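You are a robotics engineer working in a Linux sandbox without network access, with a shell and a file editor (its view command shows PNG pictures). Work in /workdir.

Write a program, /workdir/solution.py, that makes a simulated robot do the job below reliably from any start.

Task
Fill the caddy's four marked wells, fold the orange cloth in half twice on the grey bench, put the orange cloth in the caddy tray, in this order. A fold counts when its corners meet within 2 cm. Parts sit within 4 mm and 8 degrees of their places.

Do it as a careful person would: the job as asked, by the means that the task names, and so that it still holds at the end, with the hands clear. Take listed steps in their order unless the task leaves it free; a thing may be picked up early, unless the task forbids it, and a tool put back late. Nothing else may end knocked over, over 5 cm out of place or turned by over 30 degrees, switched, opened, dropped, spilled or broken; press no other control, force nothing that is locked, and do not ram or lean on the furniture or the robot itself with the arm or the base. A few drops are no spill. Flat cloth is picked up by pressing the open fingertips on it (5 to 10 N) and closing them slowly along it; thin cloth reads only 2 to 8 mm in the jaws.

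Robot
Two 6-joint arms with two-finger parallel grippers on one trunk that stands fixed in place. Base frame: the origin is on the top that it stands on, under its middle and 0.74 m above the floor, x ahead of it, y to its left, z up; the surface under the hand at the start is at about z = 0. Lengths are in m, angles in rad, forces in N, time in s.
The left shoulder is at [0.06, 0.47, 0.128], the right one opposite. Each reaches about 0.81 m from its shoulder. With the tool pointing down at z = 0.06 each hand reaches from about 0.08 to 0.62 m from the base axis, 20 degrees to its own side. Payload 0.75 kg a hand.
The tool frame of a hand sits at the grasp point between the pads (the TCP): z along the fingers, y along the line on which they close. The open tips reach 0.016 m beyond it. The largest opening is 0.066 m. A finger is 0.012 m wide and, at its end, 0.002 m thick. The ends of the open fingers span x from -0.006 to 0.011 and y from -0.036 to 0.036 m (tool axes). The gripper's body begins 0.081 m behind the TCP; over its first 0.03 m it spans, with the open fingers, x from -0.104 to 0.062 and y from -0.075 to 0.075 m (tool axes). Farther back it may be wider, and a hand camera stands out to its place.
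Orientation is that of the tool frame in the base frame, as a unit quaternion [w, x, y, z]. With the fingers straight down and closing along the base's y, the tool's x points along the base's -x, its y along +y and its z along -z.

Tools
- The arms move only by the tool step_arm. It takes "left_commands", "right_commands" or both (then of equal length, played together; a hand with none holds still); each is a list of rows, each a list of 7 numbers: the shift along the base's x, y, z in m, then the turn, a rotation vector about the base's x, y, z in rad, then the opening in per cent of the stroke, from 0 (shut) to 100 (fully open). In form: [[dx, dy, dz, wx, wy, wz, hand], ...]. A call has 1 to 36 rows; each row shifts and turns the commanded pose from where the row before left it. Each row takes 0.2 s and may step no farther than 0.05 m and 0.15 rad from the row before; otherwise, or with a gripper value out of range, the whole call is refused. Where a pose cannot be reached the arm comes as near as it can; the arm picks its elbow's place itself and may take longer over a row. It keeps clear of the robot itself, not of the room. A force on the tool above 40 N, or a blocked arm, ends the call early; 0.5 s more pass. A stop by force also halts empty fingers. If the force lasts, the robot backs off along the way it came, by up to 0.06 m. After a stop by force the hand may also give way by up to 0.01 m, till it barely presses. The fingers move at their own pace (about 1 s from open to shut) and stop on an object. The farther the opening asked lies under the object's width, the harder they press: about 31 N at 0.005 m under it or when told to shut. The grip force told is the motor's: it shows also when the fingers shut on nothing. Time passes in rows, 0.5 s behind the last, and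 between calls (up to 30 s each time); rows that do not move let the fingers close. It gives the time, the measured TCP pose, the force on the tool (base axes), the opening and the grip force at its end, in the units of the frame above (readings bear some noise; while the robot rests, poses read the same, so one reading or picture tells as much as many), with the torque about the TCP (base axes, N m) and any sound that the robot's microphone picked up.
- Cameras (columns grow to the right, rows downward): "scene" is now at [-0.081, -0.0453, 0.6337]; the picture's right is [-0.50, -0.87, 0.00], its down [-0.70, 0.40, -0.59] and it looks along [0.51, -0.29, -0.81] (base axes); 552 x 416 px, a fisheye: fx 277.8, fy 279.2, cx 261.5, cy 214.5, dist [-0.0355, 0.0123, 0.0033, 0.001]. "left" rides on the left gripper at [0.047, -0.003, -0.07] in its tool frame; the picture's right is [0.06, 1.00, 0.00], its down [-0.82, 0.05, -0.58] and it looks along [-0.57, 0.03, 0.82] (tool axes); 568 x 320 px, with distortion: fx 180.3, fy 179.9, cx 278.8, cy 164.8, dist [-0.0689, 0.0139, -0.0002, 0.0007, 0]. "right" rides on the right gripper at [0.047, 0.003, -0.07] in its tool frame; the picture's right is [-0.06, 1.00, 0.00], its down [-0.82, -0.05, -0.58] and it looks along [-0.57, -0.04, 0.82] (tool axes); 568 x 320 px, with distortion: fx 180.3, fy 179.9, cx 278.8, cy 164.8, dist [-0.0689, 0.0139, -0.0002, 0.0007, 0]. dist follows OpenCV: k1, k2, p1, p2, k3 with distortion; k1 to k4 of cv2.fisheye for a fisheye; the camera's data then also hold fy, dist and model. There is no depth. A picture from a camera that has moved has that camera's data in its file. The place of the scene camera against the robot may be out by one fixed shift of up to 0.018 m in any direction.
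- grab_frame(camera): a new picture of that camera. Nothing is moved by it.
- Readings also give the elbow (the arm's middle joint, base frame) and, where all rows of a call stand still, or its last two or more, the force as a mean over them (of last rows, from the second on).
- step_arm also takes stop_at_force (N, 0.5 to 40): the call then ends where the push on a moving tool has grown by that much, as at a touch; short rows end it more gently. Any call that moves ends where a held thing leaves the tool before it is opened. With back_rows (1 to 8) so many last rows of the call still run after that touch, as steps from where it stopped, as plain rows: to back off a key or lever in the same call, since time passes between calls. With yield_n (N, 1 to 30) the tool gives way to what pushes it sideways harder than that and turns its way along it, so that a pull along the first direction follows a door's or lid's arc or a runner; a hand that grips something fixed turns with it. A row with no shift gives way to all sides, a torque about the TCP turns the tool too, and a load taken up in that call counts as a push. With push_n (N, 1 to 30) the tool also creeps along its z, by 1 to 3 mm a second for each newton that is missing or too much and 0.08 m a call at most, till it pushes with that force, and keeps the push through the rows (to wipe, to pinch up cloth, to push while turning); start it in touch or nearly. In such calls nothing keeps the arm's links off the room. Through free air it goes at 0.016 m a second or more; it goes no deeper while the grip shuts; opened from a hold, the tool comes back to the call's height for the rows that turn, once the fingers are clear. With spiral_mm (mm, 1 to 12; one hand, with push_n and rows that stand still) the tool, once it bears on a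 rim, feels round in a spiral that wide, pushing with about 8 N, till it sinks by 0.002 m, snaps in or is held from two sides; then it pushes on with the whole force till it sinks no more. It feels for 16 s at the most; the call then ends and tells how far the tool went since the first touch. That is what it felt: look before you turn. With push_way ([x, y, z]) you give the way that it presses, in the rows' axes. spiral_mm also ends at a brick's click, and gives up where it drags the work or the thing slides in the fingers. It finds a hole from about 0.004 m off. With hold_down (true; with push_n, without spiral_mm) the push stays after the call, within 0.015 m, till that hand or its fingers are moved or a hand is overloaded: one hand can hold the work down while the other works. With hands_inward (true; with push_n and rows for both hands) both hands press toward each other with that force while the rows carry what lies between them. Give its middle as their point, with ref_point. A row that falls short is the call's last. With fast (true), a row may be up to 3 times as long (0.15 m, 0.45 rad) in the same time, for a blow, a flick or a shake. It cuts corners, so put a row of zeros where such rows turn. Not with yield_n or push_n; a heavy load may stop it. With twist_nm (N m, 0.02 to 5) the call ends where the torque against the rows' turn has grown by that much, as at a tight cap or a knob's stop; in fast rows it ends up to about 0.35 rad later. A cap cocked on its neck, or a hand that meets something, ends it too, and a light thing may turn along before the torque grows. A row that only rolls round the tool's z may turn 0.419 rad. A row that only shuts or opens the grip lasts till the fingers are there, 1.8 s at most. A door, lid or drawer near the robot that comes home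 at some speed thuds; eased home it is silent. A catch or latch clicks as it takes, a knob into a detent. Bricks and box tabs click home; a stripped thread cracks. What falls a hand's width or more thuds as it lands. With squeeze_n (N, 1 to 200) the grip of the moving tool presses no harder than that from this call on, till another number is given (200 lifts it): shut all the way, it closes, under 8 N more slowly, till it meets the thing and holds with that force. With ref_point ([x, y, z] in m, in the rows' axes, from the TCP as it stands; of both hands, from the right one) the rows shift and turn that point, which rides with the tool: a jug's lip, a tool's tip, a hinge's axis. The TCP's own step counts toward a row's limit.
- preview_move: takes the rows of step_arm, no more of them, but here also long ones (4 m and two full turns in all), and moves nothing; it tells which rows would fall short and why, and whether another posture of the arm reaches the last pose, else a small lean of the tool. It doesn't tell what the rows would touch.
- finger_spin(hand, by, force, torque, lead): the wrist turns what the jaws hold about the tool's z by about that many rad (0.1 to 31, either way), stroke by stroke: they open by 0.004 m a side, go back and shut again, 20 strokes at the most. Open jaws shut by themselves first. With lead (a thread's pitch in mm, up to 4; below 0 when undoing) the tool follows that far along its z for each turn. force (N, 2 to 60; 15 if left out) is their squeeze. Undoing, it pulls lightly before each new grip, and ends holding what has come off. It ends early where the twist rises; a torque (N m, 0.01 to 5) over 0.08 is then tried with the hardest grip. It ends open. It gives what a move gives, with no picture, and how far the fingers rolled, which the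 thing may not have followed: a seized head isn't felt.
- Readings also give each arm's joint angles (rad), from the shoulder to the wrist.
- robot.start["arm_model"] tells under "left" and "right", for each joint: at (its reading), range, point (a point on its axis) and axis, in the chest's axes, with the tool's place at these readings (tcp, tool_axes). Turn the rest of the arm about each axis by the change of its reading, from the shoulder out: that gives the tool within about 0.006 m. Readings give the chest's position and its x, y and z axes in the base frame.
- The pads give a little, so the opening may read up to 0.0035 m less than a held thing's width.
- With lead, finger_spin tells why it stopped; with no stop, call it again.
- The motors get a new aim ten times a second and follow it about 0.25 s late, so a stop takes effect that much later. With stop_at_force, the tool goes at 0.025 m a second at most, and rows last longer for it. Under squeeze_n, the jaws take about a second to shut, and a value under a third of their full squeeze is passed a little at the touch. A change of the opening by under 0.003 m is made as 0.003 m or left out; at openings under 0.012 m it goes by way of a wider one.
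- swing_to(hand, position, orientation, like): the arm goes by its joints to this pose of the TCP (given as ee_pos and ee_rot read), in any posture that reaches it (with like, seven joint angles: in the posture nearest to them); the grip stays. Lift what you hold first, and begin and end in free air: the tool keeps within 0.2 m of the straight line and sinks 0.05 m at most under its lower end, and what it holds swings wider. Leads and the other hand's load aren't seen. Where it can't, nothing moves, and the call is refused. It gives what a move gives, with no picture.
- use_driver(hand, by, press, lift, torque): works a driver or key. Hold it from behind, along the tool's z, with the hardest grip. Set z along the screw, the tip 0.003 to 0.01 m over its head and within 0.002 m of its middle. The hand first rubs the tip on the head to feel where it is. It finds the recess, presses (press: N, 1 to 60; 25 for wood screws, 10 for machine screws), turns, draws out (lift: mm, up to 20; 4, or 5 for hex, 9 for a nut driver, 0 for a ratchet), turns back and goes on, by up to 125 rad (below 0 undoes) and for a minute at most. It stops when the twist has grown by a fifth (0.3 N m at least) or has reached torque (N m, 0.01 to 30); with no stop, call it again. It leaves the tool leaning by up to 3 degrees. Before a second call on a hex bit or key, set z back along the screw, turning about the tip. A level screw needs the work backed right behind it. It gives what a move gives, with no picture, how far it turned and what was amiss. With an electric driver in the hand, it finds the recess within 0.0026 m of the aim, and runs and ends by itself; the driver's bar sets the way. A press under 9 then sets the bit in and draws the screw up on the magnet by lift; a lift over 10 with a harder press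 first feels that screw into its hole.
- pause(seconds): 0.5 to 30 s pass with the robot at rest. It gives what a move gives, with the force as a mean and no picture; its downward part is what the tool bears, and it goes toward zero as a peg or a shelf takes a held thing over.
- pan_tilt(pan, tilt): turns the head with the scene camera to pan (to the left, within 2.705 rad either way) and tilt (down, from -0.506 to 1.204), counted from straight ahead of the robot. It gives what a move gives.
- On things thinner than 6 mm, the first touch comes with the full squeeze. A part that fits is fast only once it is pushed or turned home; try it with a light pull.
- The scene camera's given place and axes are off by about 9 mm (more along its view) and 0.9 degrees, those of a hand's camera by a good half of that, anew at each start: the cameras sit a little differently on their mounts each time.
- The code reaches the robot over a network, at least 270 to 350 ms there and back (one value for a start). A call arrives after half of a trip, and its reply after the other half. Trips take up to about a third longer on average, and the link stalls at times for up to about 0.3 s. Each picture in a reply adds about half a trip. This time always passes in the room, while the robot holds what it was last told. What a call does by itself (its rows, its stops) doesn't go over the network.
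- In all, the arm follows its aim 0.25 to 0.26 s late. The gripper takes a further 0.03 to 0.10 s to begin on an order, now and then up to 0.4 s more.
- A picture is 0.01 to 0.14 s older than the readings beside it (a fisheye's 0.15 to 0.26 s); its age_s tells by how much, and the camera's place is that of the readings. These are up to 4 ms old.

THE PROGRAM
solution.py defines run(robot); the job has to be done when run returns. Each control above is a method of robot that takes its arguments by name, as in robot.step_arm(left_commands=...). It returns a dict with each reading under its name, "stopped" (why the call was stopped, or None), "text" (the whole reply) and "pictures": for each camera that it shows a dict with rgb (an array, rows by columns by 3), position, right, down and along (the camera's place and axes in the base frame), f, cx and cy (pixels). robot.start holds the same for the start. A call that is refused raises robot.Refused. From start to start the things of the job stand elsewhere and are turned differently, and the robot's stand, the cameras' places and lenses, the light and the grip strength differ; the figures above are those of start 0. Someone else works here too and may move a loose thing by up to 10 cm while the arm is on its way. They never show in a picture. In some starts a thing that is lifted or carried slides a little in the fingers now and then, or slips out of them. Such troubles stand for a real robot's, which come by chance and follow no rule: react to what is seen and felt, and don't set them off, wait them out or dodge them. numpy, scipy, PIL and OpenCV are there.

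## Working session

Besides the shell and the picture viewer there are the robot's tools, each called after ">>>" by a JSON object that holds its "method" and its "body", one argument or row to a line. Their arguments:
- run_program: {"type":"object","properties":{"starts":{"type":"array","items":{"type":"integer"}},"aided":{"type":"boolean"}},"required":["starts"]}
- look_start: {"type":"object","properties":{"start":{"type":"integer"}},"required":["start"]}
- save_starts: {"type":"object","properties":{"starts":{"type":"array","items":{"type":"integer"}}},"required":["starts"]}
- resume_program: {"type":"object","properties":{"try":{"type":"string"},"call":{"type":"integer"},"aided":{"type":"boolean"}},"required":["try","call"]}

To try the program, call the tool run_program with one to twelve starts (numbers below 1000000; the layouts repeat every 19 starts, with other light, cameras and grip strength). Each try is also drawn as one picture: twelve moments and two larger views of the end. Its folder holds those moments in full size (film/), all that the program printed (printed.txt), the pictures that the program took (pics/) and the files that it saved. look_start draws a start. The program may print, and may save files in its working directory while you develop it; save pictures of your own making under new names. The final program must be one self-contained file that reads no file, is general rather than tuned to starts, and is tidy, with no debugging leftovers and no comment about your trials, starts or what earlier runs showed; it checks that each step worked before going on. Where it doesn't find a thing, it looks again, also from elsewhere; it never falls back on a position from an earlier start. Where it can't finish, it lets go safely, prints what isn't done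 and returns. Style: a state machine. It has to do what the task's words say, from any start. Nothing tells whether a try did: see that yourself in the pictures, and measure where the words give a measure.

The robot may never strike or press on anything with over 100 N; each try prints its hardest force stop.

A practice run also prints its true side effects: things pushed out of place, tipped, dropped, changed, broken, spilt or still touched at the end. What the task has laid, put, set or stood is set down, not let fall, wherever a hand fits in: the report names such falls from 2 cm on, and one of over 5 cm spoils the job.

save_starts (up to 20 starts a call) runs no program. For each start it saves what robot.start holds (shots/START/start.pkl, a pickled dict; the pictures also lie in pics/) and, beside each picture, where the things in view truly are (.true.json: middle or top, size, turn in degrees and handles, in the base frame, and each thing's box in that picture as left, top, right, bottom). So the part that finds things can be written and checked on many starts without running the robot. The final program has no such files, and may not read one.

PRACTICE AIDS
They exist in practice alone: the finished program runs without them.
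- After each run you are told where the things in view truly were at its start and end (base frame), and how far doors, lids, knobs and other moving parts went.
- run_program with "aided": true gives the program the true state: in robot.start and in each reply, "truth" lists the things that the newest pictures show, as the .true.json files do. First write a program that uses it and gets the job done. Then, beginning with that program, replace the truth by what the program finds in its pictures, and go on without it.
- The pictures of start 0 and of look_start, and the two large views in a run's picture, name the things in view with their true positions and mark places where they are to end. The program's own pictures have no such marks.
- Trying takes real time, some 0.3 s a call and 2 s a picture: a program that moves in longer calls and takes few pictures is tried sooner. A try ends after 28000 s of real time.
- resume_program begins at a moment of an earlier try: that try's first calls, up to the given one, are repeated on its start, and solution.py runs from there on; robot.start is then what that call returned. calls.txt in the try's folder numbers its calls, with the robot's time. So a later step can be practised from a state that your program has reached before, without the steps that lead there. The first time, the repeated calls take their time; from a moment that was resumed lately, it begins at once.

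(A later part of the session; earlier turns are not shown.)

```bash
cd /workdir; ls dev; wc -l dev/*; cat dev/build.sh
```

```text
build.sh
e1.py
e2.py
lib0.py
p1_base.py
p2_vision.py
p3_arms.py
p4_parts.py
p5_cloth.py
p7_dbg.py
p8_job.py
p9_fold.py
x_air.py
x_c.py
x_cr.py
x_d.py
x_drop.py
x_edge.py
x_fast.py
x_flip.py
x_fold.py
x_iron.py
x_lay.py
x_lev.py
x_mid.py
x_mid2.py
x_one.py
x_one2.py
x_one3.py
x_p2.py
x_pinch.py
x_rel.py
x_res.py
x_scoop.py
x_two.py
     6 dev/build.sh
    28 dev/e1.py
    33 dev/e2.py
   116 dev/lib0.py
   232 dev/p1_base.py
   349 dev/p2_vision.py
   229 dev/p3_arms.py
    68 dev/p4_parts.py
   202 dev/p5_cloth.py
    46 dev/p7_dbg.py
   439 dev/p8_job.py
   582 dev/p9_fold.py
    30 dev/x_air.py
    53 dev/x_c.py
    42 dev/x_cr.py
    67 dev/x_d.py
    15 dev/x_drop.py
    65 dev/x_edge.py
    54 dev/x_fast.py
    87 dev/x_flip.py
   223 dev/x_fold.py
    36 dev/x_iron.py
    26 dev/x_lay.py
    38 dev/x_lev.py
    61 dev/x_mid.py
    48 dev/x_mid2.py
    48 dev/x_one.py
    42 dev/x_one2.py
    46 dev/x_one3.py
    31 dev/x_p2.py
    63 dev/x_pinch.py
    56 dev/x_rel.py
     9 dev/x_res.py
   112 dev/x_scoop.py
    47 dev/x_two.py
  3629 total
#!/bin/bash
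# build.sh [final]
cd /workdir
if [ "$1" = final ]; then for f in dev/p[1-9]_*.py; do case $f in *dbg*) continue;; esac; grep -v '  #D$' $f; [ $f != dev/p8_job.py ] && echo; done > solution.py
else for f in dev/p[1-9]_*.py $1; do cat $f; echo; done > solution.py; fi
python -c "import solution" && wc -l solution.py
```

```bash
cd /workdir; cat dev/p9_fold.py
```

```text
# ---------------------------------------------------------------- the cloth's part of the job

AHEAD, LEFT = way(0.0), way(np.pi / 2)
NEAR, MIDDLE, FAR = 0.15, 0.365, 0.62       # along the lane in which the cloth is worked
# Ways of the fingertips that hold the cloth, as distance from the lane's middle toward the robot and height:
# to hang it up, to lay its lower half down, and to lay all of it down.
HANG = ((0.175, 0.31), (0.175, 0.29))
TRAIL = ((0.175, 0.27), (0.115, 0.24), (0.025, 0.215), (-0.075, 0.125), (-0.115, 0.11), (-0.075, 0.105))
SPREAD = ((-0.175, 0.31), (-0.175, 0.27), (-0.075, 0.22), (0.06, 0.07))
STOW = ((-0.12, 0.042), (-0.03, 0.04), (0.05, 0.025), (0.05, 0.014))     # the same from the tray's middle
CLOSING = np.linspace(JAWS, 0.0, 9)[1:]     # the openings of a pinch, row by row
CLOTH_TRIES = 24
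LAYER = 0.001                               # the cloth's thickness under a fingertip

FLIP = ((0.03, 0.055), (0.0, 0.095), (0.07, 0.105))     # the same from the pinch, to raise half of the strip
# The last of the way, with the fingers' pitch; its slope sets where the crease forms.
LANDING = ((-0.06, 0.065, 0.15), (-0.025, 0.035, 0.3), (0.0, 0.016, PITCH))
GATHER = 0.004                              # how far a pinch draws a corner in
UNROLL = 0.023                              # how far a pinched edge unrolls from the fingertips
ASIDE = (-0.004, 0.003)                     # how far to the left of its place the top layer of each fold is held
VEER = 0.1                                  # how far the strip's stiff spine turns it as it is raised
PIN = 0.12                                  # with the jaws that slanted, only the inner fingertip presses on the cloth
SPINE_BITE = 0.04                           # the width of the folded cloth that is gathered to carry it

Hold = namedtuple("Hold", "origin along span")      # both hands hold an edge across a track
Lead = namedtuple("Lead", "edge goal facing depth")     # to bring the edge of a folded cloth to a goal, facing a way


class Job(Wells):

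    def __init__(self, robot):
        super().__init__(robot)
        self.tilts = {hand: [] for hand in HANDS}
        self.drift = np.zeros(3)        # where the hands find the cloth against where the scene camera has it
        self.lane = None
        self.outline = self.plans = self.lead = self.hold = self.insets = self.targets = None
        self.way_back = None            # the state that lays the held cloth down again after a setback
        self.creases = []               # for each fold made, the way that its crease faces
        self.drags = []                 # from where to where corners have been dragged since the cloth was lifted

    # ------------------------------------------------------------ seeing the cloth

    def see_cloth(self):
        """Takes the cloth's outline from the scene camera, and finds the strip of bench that has most room for it."""
        view = self.overview()
        self.map_clutter(view, but_cloth=True)
        view.free = ~np.any([part.cover(view, pose, 0.01) for part, pose in self.parts.items()], 0)
        view.origin = view.origin + self.drift
        self.outline = Outline(view, np.array([0.36, 0.12, 0.0]), 0.36, 0.002)
        show(self.outline, self.outline.corners(), name="s")  #D
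        self.clutter[:, :2] += self.drift[:2]
        self.correct_caddy()
        obstacles = self.obstacles()
        beside = obstacles[(obstacles[:, 0] > 0.15) & (obstacles[:, 0] < 0.54)]
        ys = np.arange(0.0, 0.17, 0.005)
        room = (np.abs(beside[:, 1] - ys[:, None]) - beside[:, 2]).min(1)
        self.lane = ys[np.argmax(np.minimum(room, 0.2) - 0.01 * ys)]
        log("lane", self.lane, room.max(), self.drift)  #D

    def see_corner(self, hand, corner, reach):
        """The corner as a hand's camera shows it, within reach of where it was expected."""
        outline = Outline(self.arms.look(hand), corner.tip, 0.11, 0.001)
        found = outline.corners(0.035) if corner.score > VAGUE else [
            corner._replace(tip=point) for point in outline.points[outline.seen]]
        found = [c for c in found if np.linalg.norm(c.tip - corner.tip) < reach and c.inward @ corner.inward > 0.7]
        show(outline, found[:3], [corner.tip], "h")  #D
        if not found:
            raise Setback("the cloth's corner is not where it was")
        return max(found, key=lambda c: c.score - np.linalg.norm(c.tip - corner.tip) / reach)

    def sight(self, plans):
        """Looks at each hand's corner from two heights. How the corner seems to shift tells how the hand truly leans."""
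        arms, sighted = self.arms, {}
        self.reach_for({hand: (pinch_at(plan)[0] + 0.1 * plan.axes[:, 2] / plan.axes[2, 2], plan.axes)
                        for hand, plan in plans.items()}, STROKE)
        far = {hand: plan._replace(corner=self.see_corner(hand, plan.corner, 0.05)) for hand, plan in plans.items()}
        heights = {hand: arms.pose[hand][0][2] for hand in plans}
        arms.move({hand: [(pinch_at(plan)[0] + 0.025 * UP, plan.axes)] for hand, plan in far.items()}, 0.025, 1.0)
        for hand, (cost, before, axes) in far.items():
            corner = self.see_corner(hand, before, 0.02)
            slope = (before.tip - corner.tip) / (heights[hand] - arms.pose[hand][0][2])
            across = axes[:, 1] @ turn(outward(hand, corner.tip) * UP)
            if min(before.score, corner.score) > 0.4 and np.linalg.norm(slope) < 0.15:
                self.tilts[hand].append((across, slope @ axes[:, 1]))
            tilt = self.tilt(hand, corner.tip, axes)
            log("corner", hand, round(before.score, 2), round(corner.score, 2), corner.tip, "off", (1000 * (corner.tip - plans[hand].corner.tip)).round(), "vis %.1f used %.1f" % (np.degrees(slope @ axes[:, 1]), np.degrees(tilt @ axes[:, 1])), "true", near_truth(corner.tip))  #D
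            corner = corner._replace(tip=corner.tip - 0.025 * tilt)
            sighted[hand] = Pinch(cost, corner, turn(np.cross(tilt, UP)) @ axes)
        self.drift += 0.5 * np.mean([sighted[hand].corner.tip - plans[hand].corner.tip for hand in plans], 0)
        return sighted

    def tilt(self, hand, point, axes):
        """How a hand truly leans along the line of its jaws, from its sightings; later ones count more."""
        rows = np.array([np.r_[across[:2], slope] for across, slope in self.tilts[hand]]).reshape(-1, 3)
        rows = np.vstack([rows * 0.7 ** np.arange(len(rows))[::-1, None], 0.15 * np.eye(2, 3)])
        across = axes[:, 1] @ turn(outward(hand, point) * UP)
        return np.linalg.lstsq(rows[:, :2], rows[:, 2], rcond=None)[0] @ across[:2] * axes[:, 1]

    def see_targets(self, reach):
        """Finds the corners of the lower half anew by their edges; tells whether those in full view are square."""
        along, offsets, square = self.aim_fold().along, [], True
        across = left_of(along)
        for hand, side in zip(HANDS, (1, -1)):
            target = self.targets[hand]
            outline = Outline(self.arms.look(hand), target, 0.11, 0.001)
            offsets.append([outline.beyond(target, along, side * across, reach),
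                            side * outline.beyond(target, side * across, along, reach)])
            tip = target + offsets[-1] @ np.array([along, across])
            scores = [corner.score for corner in outline.corners(0.035) if np.linalg.norm(corner.tip - tip) < 0.03]
            square &= np.isnan(tip).any() or max(scores, default=0.0) > 0.15
            show(outline, outline.corners(0.035), [target, np.nan_to_num(tip)], "h"); log("EDGES", hand, (1000 * np.array(offsets[-1])).round(), np.round(scores, 2))  #D
        offsets = np.nan_to_num(np.where(np.isnan(offsets), offsets[::-1], offsets))
        self.targets = {hand: self.targets[hand] + offset @ [along, across] for hand, offset in zip(HANDS, offsets)}
        log("LOWER", int(square), [(c, near_truth(c)) for c in self.targets.values()])  #D
        return square

    # ------------------------------------------------------------ handling the cloth

    def reach_for(self, goals, opening):
        """Takes each hand, its jaws that far open, to a pose over whatever stands between."""
        paths = {}
        for hand, goal in goals.items():
            self.arms.opening[hand] = opening
            poses = route(hand, self.arms.pose[hand], goal, hand_points(STROKE), self.obstacles())
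            paths[hand] = poses + poses[-1:] * (4 - len(poses))
        self.arms.move(paths, 0.045)

    def slide(self, paths, force):
        """Presses the fingertips on the cloth at each path's first pose and draws it along through the others."""
        arms = self.arms
        arms.move({hand: [(poses[0][0] + 0.009 * UP, poses[0][1])] for hand, poses in paths.items()}, 0.02, 1.0)
        arms.touch(paths, force)
        arms.move({hand: [(level(point, arms.aim[hand][0][2]), axes) for point, axes in poses[1:]]
                   for hand, poses in paths.items()}, 0.015, 0.0, push_n=force, push_way=[0, 0, -1])
        arms.aim.update({hand: arms.pose[hand] for hand in paths})
        arms.shift({hand: 0.08 * UP for hand in paths}, 0.03)

    def open_out(self, outs, opening):
        """Opens fingers that rest on the cloth. The inner fingertip stays and pins all layers, the outer one moves out."""
        arms, turns = self.arms, {}
        T("pressed"); log("  tips", [arms.point(h, TIP) for h in HANDS], [round(arms.pose[h][1][2, 1] * np.sign(arms.pose[h][1][:, 1] @ o), 3) for h, o in outs.items()])  #D
        ramp = np.r_[0.0, 0.0, np.linspace(0.012, opening, 8)]
        for hand, out in outs.items():
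            jaws = arms.pose[hand][1][:, 1]
            lack = np.clip(PIN - jaws[2] * np.sign(jaws @ out), -0.1, 0.1)
            turns[hand] = np.outer(np.arange(len(ramp)) == 0, lack * np.cross(out, UP))
        arms.press({hand: np.maximum(ramp, arms.opening[hand]) for hand in outs}, 5, turns=turns,
                   shifts={hand: np.outer(np.diff(ramp, prepend=0.0) / 2, out) for hand, out in outs.items()})
        T("opened"); log("  tips", [arms.point(h, TIP) for h in HANDS], [round(arms.pose[h][1][2, 1] * np.sign(arms.pose[h][1][:, 1] @ o), 3) for h, o in outs.items()])  #D

    def iron(self, hold):
        """Strokes the kinks that the pinches have left out over the cloth's edge, and presses that edge flat."""
        arms, (middle, out, span) = self.arms, hold
        poses = abreast(middle - 0.022 * out, out, span + 0.016, -PIN)
        arms.opening.update({hand: 0.004 for hand in HANDS})
        arms.move({hand: [(tcp + height * UP, axes) for height in (0.05, 0.05, 0.05, 0.012)]
                   for hand, (tcp, axes) in poses.items()}, 0.02, 1.0)
        arms.touch(HANDS, 5)
        self.open_out({hand: out for hand in HANDS}, 0.048)
        arms.press({hand: [arms.opening[hand]] * 4 for hand in HANDS}, 5,
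                   turns={hand: np.outer([1, 1, 0, 0], 0.11 * np.cross(UP, out)) for hand in HANDS})
        T("tamped")  #D
        arms.shift({hand: 0.06 * UP for hand in HANDS}, 0.03)
        T("ironed"); [snap(arms.look(h), "w") for h in HANDS if V.get("snap")]  #D

    def pinch(self, poses, sweeps, layers):
        """Gathers an edge of so many layers. The inner fingertip pins it, and the outer one sweeps in along the bench."""
        arms = self.arms
        goals = {hand: tcp + 0.007 * UP for hand, (tcp, _) in poses.items()}
        arms.opening.update({hand: JAWS for hand in poses})
        arms.move({hand: [(goals[hand], axes)] for hand, (_, axes) in poses.items()}, 0.01, 1.0)
        arms.settle(goals, np.zeros(3), np.array([0.003, 0.003, 0.006]))
        arms.touch(poses, 7)
        arms.level_jaws(poses, 7)
        for hand in poses: log("touch", hand, (1000 * (arms.pose[hand][0] - poses[hand][0]) @ poses[hand][1]).round(1))  #D
        dips = np.diff(LAYER * layers / np.maximum(np.r_[JAWS, CLOSING - 0.008], 0.014))
        for _ in range(4):
            rest = CLOSING < max(0.004, min(map(arms.gap, poses)) - 0.003)
            try:
                arms.press({hand: CLOSING[rest] for hand in poses}, 7,
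                           shifts={hand: JAWS / 2 / len(CLOSING) * sweep for hand, sweep in sweeps.items()},
                           turns={hand: np.outer(dips[rest], np.cross(sweep, UP)) for hand, sweep in sweeps.items()})
                break
            except Setback:
                pass
        arms.grip({hand: 0.0 for hand in poses}, 2)
        for hand in poses: log("closed", hand, (1000 * (arms.pose[hand][0] - poses[hand][0]) @ poses[hand][1]).round(1), arms.gap(hand))  #D

    def pinch_edge(self, layers):
        """Pinches both ends of the planned edge and peels it off the bench; gives the pinches and their spots."""
        arms, plans = self.arms, self.sight(self.plans)
        T("before")  #D
        self.pinch({hand: pinch_at(plan) for hand, plan in plans.items()},
                   {hand: sweep_of(plan) for hand, plan in plans.items()}, layers)
        spots = {hand: level(arms.point(hand, TIP)) for hand in HANDS}
        self.insets = {hand: (spots[hand] - plan.corner.tip) @ facing(plan.axes) - GATHER for hand, plan in plans.items()}
        arms.shift({hand: 0.035 * UP + 0.02 * sweep_of(plan) for hand, plan in plans.items()}, 0.015)
        T("peeled"); log("PINCH", round(1000 * np.linalg.norm(spots["left"] - spots["right"])), self.insets, [round(p.corner.score, 2) for p in plans.values()])  #D
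        try:
            self.check_hold(HANDS)
        except Setback:
            arms.shift({hand: -0.016 * UP - 0.03 * sweep_of(plan) for hand, plan in plans.items()}, 0.01)
            self.let_go({hand: -sweep_of(plan) for hand, plan in plans.items()})
            raise
        return plans, spots["left"], spots["right"]

    def check_hold(self, hands):
        for hand in hands: log("HOLD", hand, self.arms.gap(hand), self.arms.squeeze(hand), near_truth(self.arms.point(hand, TIP)))  #D
        if not all(self.arms.gap(hand) > 0.0006 and self.arms.squeeze(hand) > 2.5 for hand in hands):
            raise Setback("the cloth is not in the fingers")

    def check_bare(self, corner):
        """Looks whether a layer has stayed behind where the strip's open corner lay."""
        view, along = self.arms.look("left"), self.hold.along
        snap(view, "w")  #D
        spots = view.project([corner.tip + a * along + b * np.cross(along, UP)
                              for a, b in product(np.linspace(0.0, 0.035, 8), np.linspace(0.0, 0.05, 9))])
        log("BARE", view.holds(view.mask("orange") & view.free, spots).mean(), view.holds(view.free, spots).mean())  #D
        if view.holds(view.mask("orange") & view.free, spots).mean() > 0.1:
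            raise Setback("a layer of the cloth has stayed behind")

    def carry_edge(self, hold, stations, step, **options):
        """Takes the edge that both hands hold along a track, through stations of distance, height and any pitch."""
        origin, along, span = hold
        poses = [abreast(origin + distance * along + height * UP, along, span, *pitch) for distance, height, *pitch in stations]
< truncated lines 226-322 >
...inch_edge(1)
        span, most = np.linalg.norm(left - right), SIDE - sum(self.insets.values()) - 0.003
        score = min(plan.corner.score for plan in plans.values())
        ripples = 0.0 if score <= VAGUE or span < most - 0.06 else 0.03 if score > 0.3 else 0.012
        self.hold = Hold(level([MIDDLE, self.lane]), -AHEAD, min(span + ripples, most))
        self.way_back = self.spread_cloth
        place = (left + right) / 2 + 0.06 * sweep_of(plans["left"])
        self.carry_edge(self.hold, [(np.clip(MIDDLE - place[0], -0.12, 0.12), 0.18)], 0.025)
        whole = ripples and span + ripples > most - 0.004 * self.tries["lift"]
        flat = self.outline.area > (0.95 - 0.04 * self.tries["lift"]) * SIDE ** 2
        return self.lay_half if whole and flat else self.spread_cloth

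    def spread_cloth(self):
        """Lays all of the hanging cloth down again."""
        origin, along, span = hold = self.hold
        self.carry_edge(hold, [((self.arms.point("left", TIP) - origin) @ along, 0.2), SPREAD[0]], 0.035, rest=6)
        self.carry_edge(hold, SPREAD[1:], 0.02)
        self.lay_edge(Hold(origin + 0.135 * along, along, span), LANDING[1:])
        return self.survey_cloth

    # ------------------------------------------------------------ folding

    def guess_targets(self, along, width):
        """Expects the corners of the lower half that far apart, half a side from the fingertips along a direction."""
        middle = level(np.mean([self.arms.point(hand, TIP) for hand in HANDS], 0)) + SIDE / 2 * along
        self.targets = {hand: middle + side * width / 2 * left_of(along) for hand, side in zip(HANDS, (1, -1))}

    def lay_half(self):
        """Lays the hanging cloth's lower half on the bench, and looks whether its corners have come to lie flat."""
        self.carry_edge(self.hold, HANG, 0.035, rest=6)
        self.check_hold(HANDS)
        T("hang")  #D
        self.carry_edge(self.hold, TRAIL, 0.02)
        T("short"); log("  tips", [self.arms.point(h, TIP) for h in HANDS])  #D
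        self.check_hold(HANDS)
        self.guess_targets(self.hold.along, SIDE)
        return self.close_fold if self.see_targets(0.06) or self.tries["lift"] > 2 else self.spread_cloth

    def aim_fold(self):
        """The hold at whose origin the fingertips have to let go for the held corners to meet the lower ones.

        The strip may trail askew from the hands; these then have to arrive as their own mirror image."""
        (origin, along, span), (left, right) = self.hold, self.targets.values()
        if self.creases:
            along = way(np.clip(2 * bearing((left + right) / 2 - origin) - bearing(along), -0.27, 0.27))
        else:
            along = unit(np.cross(right - left, UP))
        across = left_of(along)
        by_left = left - (self.insets["left"] + span / 2) * across
        by_right = right + (self.insets["right"] + span / 2) * across
        middle = by_left if self.creases else (by_left + by_right) / 2
        log("AIM", (1000 * middle).round(), round(np.degrees(bearing(along))))  #D
        return Hold(middle + ASIDE[len(self.creases)] * across - UNROLL * along, along, span)

    def close_fold(self):
        """Lays the held corners on those of the lower half, which is watched on the way, as it may slide."""
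        for station, reach in zip(LANDING, (0.045, 0.03)):
            self.carry_edge(self.aim_fold(), [station], 0.012, trust=1.0)
            T("high"); log("  tips", [self.arms.point(h, TIP) for h in HANDS])  #D
            self.check_hold(HANDS)
            self.see_targets(reach)
        hold = self.aim_fold()
        self.creases.append(-hold.along)
        self.lay_edge(hold, LANDING[-1:])
        T("FOLD%d" % len(self.creases)); [snap(self.arms.look(h), "w") for h in HANDS]  #D
        if V.get("stop") == len(self.creases): return None  #D
        return self.survey_cloth

    def lift_strip(self):
        """Takes the strip up by both corners of its near end, with both layers."""
        end = self.lead.edge
        along, poses = -end.out, abreast(end.middle, -end.out, END_SPAN)
        self.plans = {hand: Pinch(0.0, corner, poses[hand][1]) for hand, corner in zip(HANDS, (end.left, end.right))}
        plans, left, right = self.pinch_edge(2)
        self.hold, self.way_back = Hold((left + right) / 2, along, np.linalg.norm(left - right)), self.lay_strip
        self.carry_edge(self.hold, [(0.035, 0.045)], 0.02)
        T("up")  #D
        self.check_hold(HANDS)
        self.check_bare(plans["left"].corner)
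        return self.raise_strip

    def lay_strip(self):
        """Takes the strip's end back down."""
        origin, along, span = self.hold
        self.lay_edge(Hold(origin - 0.01 * along, -along, span), [(-0.04, 0.05), (0.0, 0.016)])
        return self.survey_cloth

    def raise_strip(self):
        """Draws the strip toward the robot, raises its held half, and looks for its other end."""
        origin, along, span = self.hold
        self.hold = Hold(origin + (NEAR - origin[0]) * along, along, span)
        self.carry_edge(self.hold, FLIP, 0.02)
        T("over"); log("  tips", [self.arms.point(h, TIP) for h in HANDS])  #D
        self.guess_targets(turn(VEER * UP) @ along, SIDE / 2 + 0.005)
        self.see_targets(0.05)
        return self.close_fold

    # ------------------------------------------------------------ moving the folded cloth

    def course(self):
        """The places of the folded cloth's middle and the ways that its leading edge faces, from here to the goal."""
        edge, goal, facing_there, depth = self.lead
        angle, shares = np.clip(wrap(bearing(facing_there) - bearing(edge.out)), -1.9, 1.9), np.linspace(0, 1, 7)
        begin, end = edge.middle - depth / 2 * edge.out, goal - depth / 2 * facing_there
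        log("TURN", round(np.degrees(angle)), begin, end)  #D
        self.creases = [turn(angle * UP) @ crease for crease in self.creases]
        return begin + np.outer(shares ** 1.5, end - begin), np.array([turn(s * angle * UP) @ edge.out for s in shares])

    def press_path(self, hand, spots, outs):
        """The cost and poses of the best way for a hand to press on these spots, its jaws along these directions."""
        obstacles, options = self.obstacles(), []
        for flip, lean in product((np.pi / 2, -np.pi / 2), (0.0, 0.3, -0.3, 0.55, -0.55)):
            poses, costs = [], []
            for spot, out in zip(spots, outs):
                axes = tool_axes(bearing(out) + flip, lean)
                axes = turn(np.cross(self.tilt(hand, spot, axes), UP)) @ axes
                leant = within_reach(hand, spot - axes @ TIP, axes, 0.575)[1]
                poses.append((spot - leant @ TIP, leant))
                costs.append(min(room_cost(hand, *poses[-1], obstacles), 20) + 10 * np.linalg.norm(turn_between(axes, leant)))
            wraps = np.abs(np.diff([spin_of(hand, pose) for pose in poses])).max() > 3
            options.append((max(costs) + np.mean(costs) + 2 * lean ** 2 + 50 * wraps, poses))
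        return min(options, key=first)

    def shove(self, paths, opening, force):
        self.reach_for({hand: (poses[0][0] + 0.06 * UP, poses[0][1]) for hand, poses in paths.items()}, opening)
        self.slide(paths, force)

    def turn_strip(self):
        """Presses on the strip near both ends, and slides and turns it as a whole, keeping it taut."""
        (spots, outs), options = self.course(), []
        ends = np.linspace(0.092, 0.096, len(outs))[:, None] * outs
        for side in (1, -1):
            left, right = self.press_path("left", spots + side * ends, outs), self.press_path("right", spots - side * ends, outs)
            crossed = (side * outs[:, 1]).min() < -0.45 or not all(map(apart, left[1], right[1]))
            options.append((left[0] + right[0] + 50 * crossed, {"left": left[1], "right": right[1]}))
        log("  costs", [round(o[0], 1) for o in options])  #D
        self.shove(min(options, key=first)[1], 0.004, 6)
        return self.survey_cloth

    def turn_square(self):
        """Presses the open fingers on the middle of the folded cloth, and slides and turns it as a whole."""
        spots, outs = self.course()
        cost, poses, hand = min(((*self.press_path(hand, spots, outs), hand) for hand in HANDS), key=first)
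        log("  cost", hand, round(cost, 1))  #D
        self.shove({hand: poses}, STROKE, 8)
        return self.survey_cloth

    def spine_pose(self, point, out):
        """The right hand's pose with the fingertips at a point and the jaws about along a direction, clear of the parts."""
        obstacles, options = self.obstacles(), []
        for skew, lean in product((0.0, 0.2, 0.4), (0.0, 0.15, 0.3, 0.45, 0.6)):
            axes = tool_axes(bearing(out) + np.pi / 2 + skew, lean)
            axes = within_reach("right", point - axes @ TIP, axes, 0.57)[1]
            cost = min(room_cost("right", point - axes @ TIP, axes, obstacles[obstacles[:, 3] > 0.03]), 20)
            options.append((cost + 2 * lean ** 2 + 10 * skew ** 2 + 100 * axes[2, 1] ** 2, axes))
        cost, axes = min(options, key=first)
        log("  spine", round(cost, 1), round(np.degrees(lean_of(axes))), round(np.degrees(axes[2, 1])))  #D
        return point - axes @ TIP, axes

    def take_square(self):
        """Pinches the folded cloth by the middle of its spine. A thick roll in the jaws is the upper half alone."""
        arms, hand, edge = self.arms, "right", self.lead.edge
        bite = SPINE_BITE + 0.012 * min(self.tries["spine"], 1)
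        self.tries["spine"] += 1
        tcp, axes = self.spine_pose(edge.middle, edge.out)
        self.reach_for({hand: (tcp + 0.08 * axes[:, 2] / axes[2, 2], axes)}, STROKE)
        outline = Outline(arms.look(hand), edge.middle, 0.16, 0.001)
        show(outline, outline.corners(), [edge.middle], "h")  #D
        offsets = outline.points[outline.seen] - edge.middle
        spine = offsets[(np.abs(np.cross(edge.out, offsets)[:, 2]) < 0.03) & (np.abs(offsets @ edge.out) < 0.05)]
        if len(spine) < 10:
            raise Setback("the folded cloth is not where it was")
        spot = edge.middle + (np.median(spine @ edge.out) + JAWS / 2 - bite) * edge.out
        axes = turn(np.cross(self.tilt(hand, spot, axes), UP)) @ axes
        T("before")  #D
        self.pinch({hand: (spot - axes @ TIP, axes)}, {hand: -edge.out}, 4)
        arms.shift({hand: 0.03 * UP}, 0.015)
        T("pinched"); snap(arms.look(hand), "w")  #D
        self.check_hold([hand])
        if arms.gap(hand) > 0.0065 and self.tries["spine"] < 3:
            raise Setback("the lower half of the cloth has stayed behind")
        return self.stow_cloth

    def stow_cloth(self):
        """Draws the cloth over the tray's wall and sets it down beyond the middle, so that its tail comes in too."""
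        arms, hand, pull = self.arms, "right", self.lead.facing
        tray = level(self.caddy.at(Caddy.TRAY))
        log("CARRY", tray, pull)  #D
        for distance, height in STOW:
            arms.move({hand: [self.spine_pose(tray + distance * pull + height * UP, pull)]}, 0.012, 1.0)
            T("carry")  #D
        arms.work_jaws({hand: [0.01, 0.018, 0.026]}, {hand: np.tile(0.004 * pull, (3, 1))})
        arms.shift({hand: 0.12 * UP}, 0.03)
        T("STOWED")  #D
        return self.check_tray

    def check_tray(self):
        """From above, a cloth that lies in the tray has the caddy all round it. Any other is slid farther in."""
        arms, hand, tray = self.arms, "right", level(self.caddy.at(Caddy.TRAY))
        self.tries["tray"] += 1
        self.reach_for({hand: (tray + 0.17 * UP - 0.07 * AHEAD, tool_axes(0.0))}, STROKE)
        view = arms.look(hand)
        view.free &= ~np.any([part.cover(view, pose, 0.012) for part, pose in self.parts.items()], 0)
        outline = Outline(view, tray, 0.2, 0.001)
        snap(view, "w")  #D
        plan = outline.plan
        teal = plan.lay(view, view.mask("teal")) * plan.fill(self.caddy.outline(margin=0.04)) > 0.5
        rim = np.float32(hull(plan.points[teal] if teal.sum() > 2000 else self.caddy.outline()))
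        outside = outline.points[[cv2.pointPolygonTest(rim, point[:2], True) < -0.002 for point in outline.points]]
        log("TRAY", len(outside), outline.seen.mean().round(2), round(outline.area / SIDE ** 2, 2), outline.middle - tray, truth("caddy tray"), truth() and truth()["centre"]); T("END")  #D
        self.stowed = len(outside) < 4 and np.linalg.norm(outline.middle - tray) < 0.05
        if np.linalg.norm(outline.middle - tray) > 0.1:
            self.tries["tray"] = 0
            return self.survey_cloth
        if self.stowed or self.tries["tray"] > 3:
            return self.survey
        inward = unit(outline.middle - outside.mean(0)) if len(outside) else unit(tray - outline.middle)
        spots = [outline.middle + distance * inward + 0.006 * UP for distance in (0.01, 0.03)]
        self.shove({hand: [self.spine_pose(spot, self.lead.facing) for spot in spots]}, 0.02, 4)
        return self.check_tray

    # ------------------------------------------------------------ setbacks

    def free_cloth(self):
        """Lays down whatever of the cloth is still held, and lets go."""
        arms, way_back, self.way_back = self.arms, self.way_back, None
        if way_back:
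            return way_back
        shut = [hand for hand in HANDS if arms.opening[hand] == 0]
        if shut:
            arms.move({hand: [(level(arms.pose[hand][0], 0.04), arms.pose[hand][1])] for hand in shut}, 0.02)
            arms.grip({hand: 0.03 for hand in shut}, 3)
        arms.shift({hand: 0.06 * UP for hand in HANDS}, 0.03)
        return self.check_tray if self.tries["tray"] else self.survey_cloth

    def report(self):
        """Prints what is left undone."""
        undone = [f"the {part.name} is not in its well" for part in PARTS if part not in self.seated]
        undone += ["the cloth is not folded twice"] * (len(self.creases) < 2)
        undone += ["the cloth is not in the tray"] * (not self.stowed)
        print("Not done: " + "; ".join(undone) if undone else "Done.")

    def run(self, state=None):
        state = state or self.survey
        began = time.time()  #D
        while state and self.tries["setback"] < SETBACKS + 5:
            if time.time() - began > V.get("cap", 2300) and state == self.survey_cloth: break  #D
            log("== STATE", state.__name__, self.arms.reply["t"], self.move and self.move.part.name)  #D
            try:
                state = state()
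            except (Setback, self.arms.robot.Refused) as setback:
                log("SETBACK", setback)  #D
                self.tries["setback"] += 1
                state = self.free_cloth if self.tries["cloth"] and self.held is None else self.recover
        T("LAST")  #D
        self.report()


def run(robot):
    robot = Spy(robot)  #D
    Job(robot).run()
```

```bash
cd /workdir; sed -n 222,325p dev/p9_fold.py
```

```text
    def carry_edge(self, hold, stations, step, **options):
        """Takes the edge that both hands hold along a track, through stations of distance, height and any pitch."""
        origin, along, span = hold
        poses = [abreast(origin + distance * along + height * UP, along, span, *pitch) for distance, height, *pitch in stations]
        self.arms.move({hand: [pose[hand] for pose in poses] for hand in HANDS}, step, **options)

    def let_go(self, outs):
        """Opens each pinch and draws the fingers back; the outer one unrolls the cloth's edge as it goes."""
        arms, self.way_back = self.arms, None
        jaws = {hand: arms.aim[hand][1][:, 1] * np.sign(arms.aim[hand][1][:, 1] @ out) for hand, out in outs.items()}
        arms.work_jaws({hand: [0.012, 0.024, 0.036] for hand in outs},
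                       {hand: np.tile(-0.002 * jaws[hand], (3, 1)) for hand in outs})
        T("parted")  #D
        arms.shift({hand: 0.05 * np.cross(jaws[hand], np.cross(UP, out)) for hand, out in outs.items()}, 0.02)
        T("free"); [snap(self.arms.look(h), "w") for h in HANDS if V.get("snap")]  #D

    def lay_edge(self, hold, stations):
        """Brings the held edge down to a track's origin through these stations, lets it go and lays it flat."""
        arms = self.arms
        self.carry_edge(hold, stations, 0.01, trust=1.0)
        arms.settle({hand: tcp + axes @ TIP for hand, (tcp, axes) in arms.aim.items()}, TIP, np.array([0.003, 0.003, 0.004]), 2)
        T("down"); log("  tips", [self.arms.point(h, TIP) for h in HANDS], [self.arms.gap(h) for h in HANDS])  #D
        self.let_go({hand: hold.along for hand in HANDS})
        self.iron(hold)

    # ------------------------------------------------------------ deciding what the cloth needs

    def survey_cloth(self):
        self.tries["cloth"] += 1
        self.see_cloth()
        log("AREA", round(self.outline.area / SIDE ** 2, 2), len(self.creases), [(round(s.flaw), round(1000 * s.span)) for s in self.outline.sides()], [(round(float(e.flaw), 1), round(np.degrees(bearing(e.out)))) for e in self.outline.hems(9)[:2]]); T("survey")  #D
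        while self.creases and not self.outline.is_folded(len(self.creases)):
            log("UNDONE")  #D
            self.creases.pop()
        if self.tries["cloth"] > CLOTH_TRIES or self.tries["setback"] >= SETBACKS:
            return None
        return (self.judge_open, self.judge_strip, self.judge_square)[len(self.creases)]

    def judge_open(self):
        """A cloth that shows a whole side is taken up by it. Any other is dragged, or lifted by a part of a side."""
        dragged = len(self.drags) >= (1 if self.tries["lift"] else 3)
        for edge in self.outline.hems() + (self.outline.stretches()[:3] if dragged else []):
            self.plans = pinch_pair(edge, self.obstacles())
            if self.plans:
                log("PAIR", round(edge.flaw, 1), round(1000 * edge.span), round(np.degrees(bearing(edge.out))), [(round(p.cost, 1), round(np.degrees(bearing(facing(p.axes)))), round(np.degrees(lean_of(p.axes)))) for p in self.plans.values()])  #D
                return self.lift_cloth
        return self.drag_cloth

    def judge_strip(self):
        """The strip is folded away from the robot, with the first crease on the right."""
        end = max(self.outline.sides(), key=lambda side: side.out @ np.cross(self.creases[0], UP))
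        along, obstacles = -end.out, self.obstacles()
        goals = np.array([[0.21, self.lane + y, 0.0] for y in np.arange(-0.04, 0.06, 0.01)])
        costs = np.minimum([flip_cost(goal, AHEAD, obstacles) for goal in goals], 15)
        self.lead = Lead(end, goals[gaussian_filter1d(costs, 1.5, mode="nearest").argmin()], -AHEAD, SIDE)
        log("ENDCOST", flip_cost(end.middle, along, obstacles), end.middle, along, self.lead.goal, costs.min())  #D
        ready = along[0] > 0.95 and flip_cost(end.middle, along, obstacles) < costs.min() + 5
        return self.lift_strip if ready else self.turn_strip

    def judge_square(self):
        """The folded cloth is brought up beside the tray, with its spine, the first crease, ahead."""
        edge = max(self.outline.sides(), key=lambda side: side.out @ self.creases[0])
        pull = way(self.caddy.yaw) * -np.sign(self.caddy.axes[1, 0])
        self.lead = Lead(edge, level(self.caddy.at(Caddy.TRAY)) - 0.17 * pull, pull, SIDE / 2)
        ready = edge.out @ pull > 0.95 and np.linalg.norm(edge.middle - self.lead.goal) < 0.04
        return self.take_square if ready else self.turn_square

    # ------------------------------------------------------------ opening the cloth

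    def drag_cloth(self):
        """Drags a corner along the bench to an end of the lane, which draws the cloth open."""
        arms, hand, middle, options = self.arms, "left", self.outline.middle, []
        ends = [corner.tip for hem in self.outline.hems() for corner in (hem.left, hem.right)]
        for corner, far in product(self.outline.corners(), (False, True)):
            goal = np.array([FAR, self.lane, 0.0] if far else [NEAR, min(self.lane, 0.06), 0.0])
            gain = np.linalg.norm(goal - middle) - np.linalg.norm(corner.tip - middle)
            out = unit(corner.tip - middle) @ unit(goal - middle)
            useful = not self.drags if far else any(np.allclose(corner.tip, end) for end in ends)
            repeats = sum(np.linalg.norm(np.r_[corner.tip, goal] - drag) < 0.05 for drag in self.drags)
            cost = 2 * (1 - out) ** 2 - 5 * corner.score - 50 * min(gain, 0.15) - 4 * useful + 4 * repeats
            cost += 20 * (np.linalg.norm(goal - corner.tip) < (0.18 if far else 0.05))
            options.append((cost, corner, goal))
        _, corner, goal = min(options, key=first)
        self.drags.append(np.r_[corner.tip, goal])
        log("DRAG", round(corner.score, 2), corner.tip, goal)  #D
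        plan = Pinch(0.0, corner, tool_axes(outward(hand, corner.tip)))
        try:
            plan = self.sight({hand: plan})[hand]
        except Setback:
            pass
        spot = plan.corner.tip + 0.018 * plan.corner.inward - plan.axes @ TIP
        arms.opening[hand] = 0.004
        arms.move({hand: [(spot + 0.05 * UP, plan.axes)]}, 0.02, 1.0, rest=4)
        self.slide({hand: [(spot, plan.axes), (goal, plan.axes)]}, 5)
        return self.survey_cloth

    def lift_cloth(self):
        """Takes the open cloth up by an edge and draws that taut. Only a whole side of a flat cloth will do for the fold."""
        self.tries["lift"] += 1
        self.drags = []
        plans, left, right = self.pinch_edge(1)
        span, most = np.linalg.norm(left - right), SIDE - sum(self.insets.values()) - 0.003
        score = min(plan.corner.score for plan in plans.values())
        ripples = 0.0 if score <= VAGUE or span < most - 0.06 else 0.03 if score > 0.3 else 0.012
```

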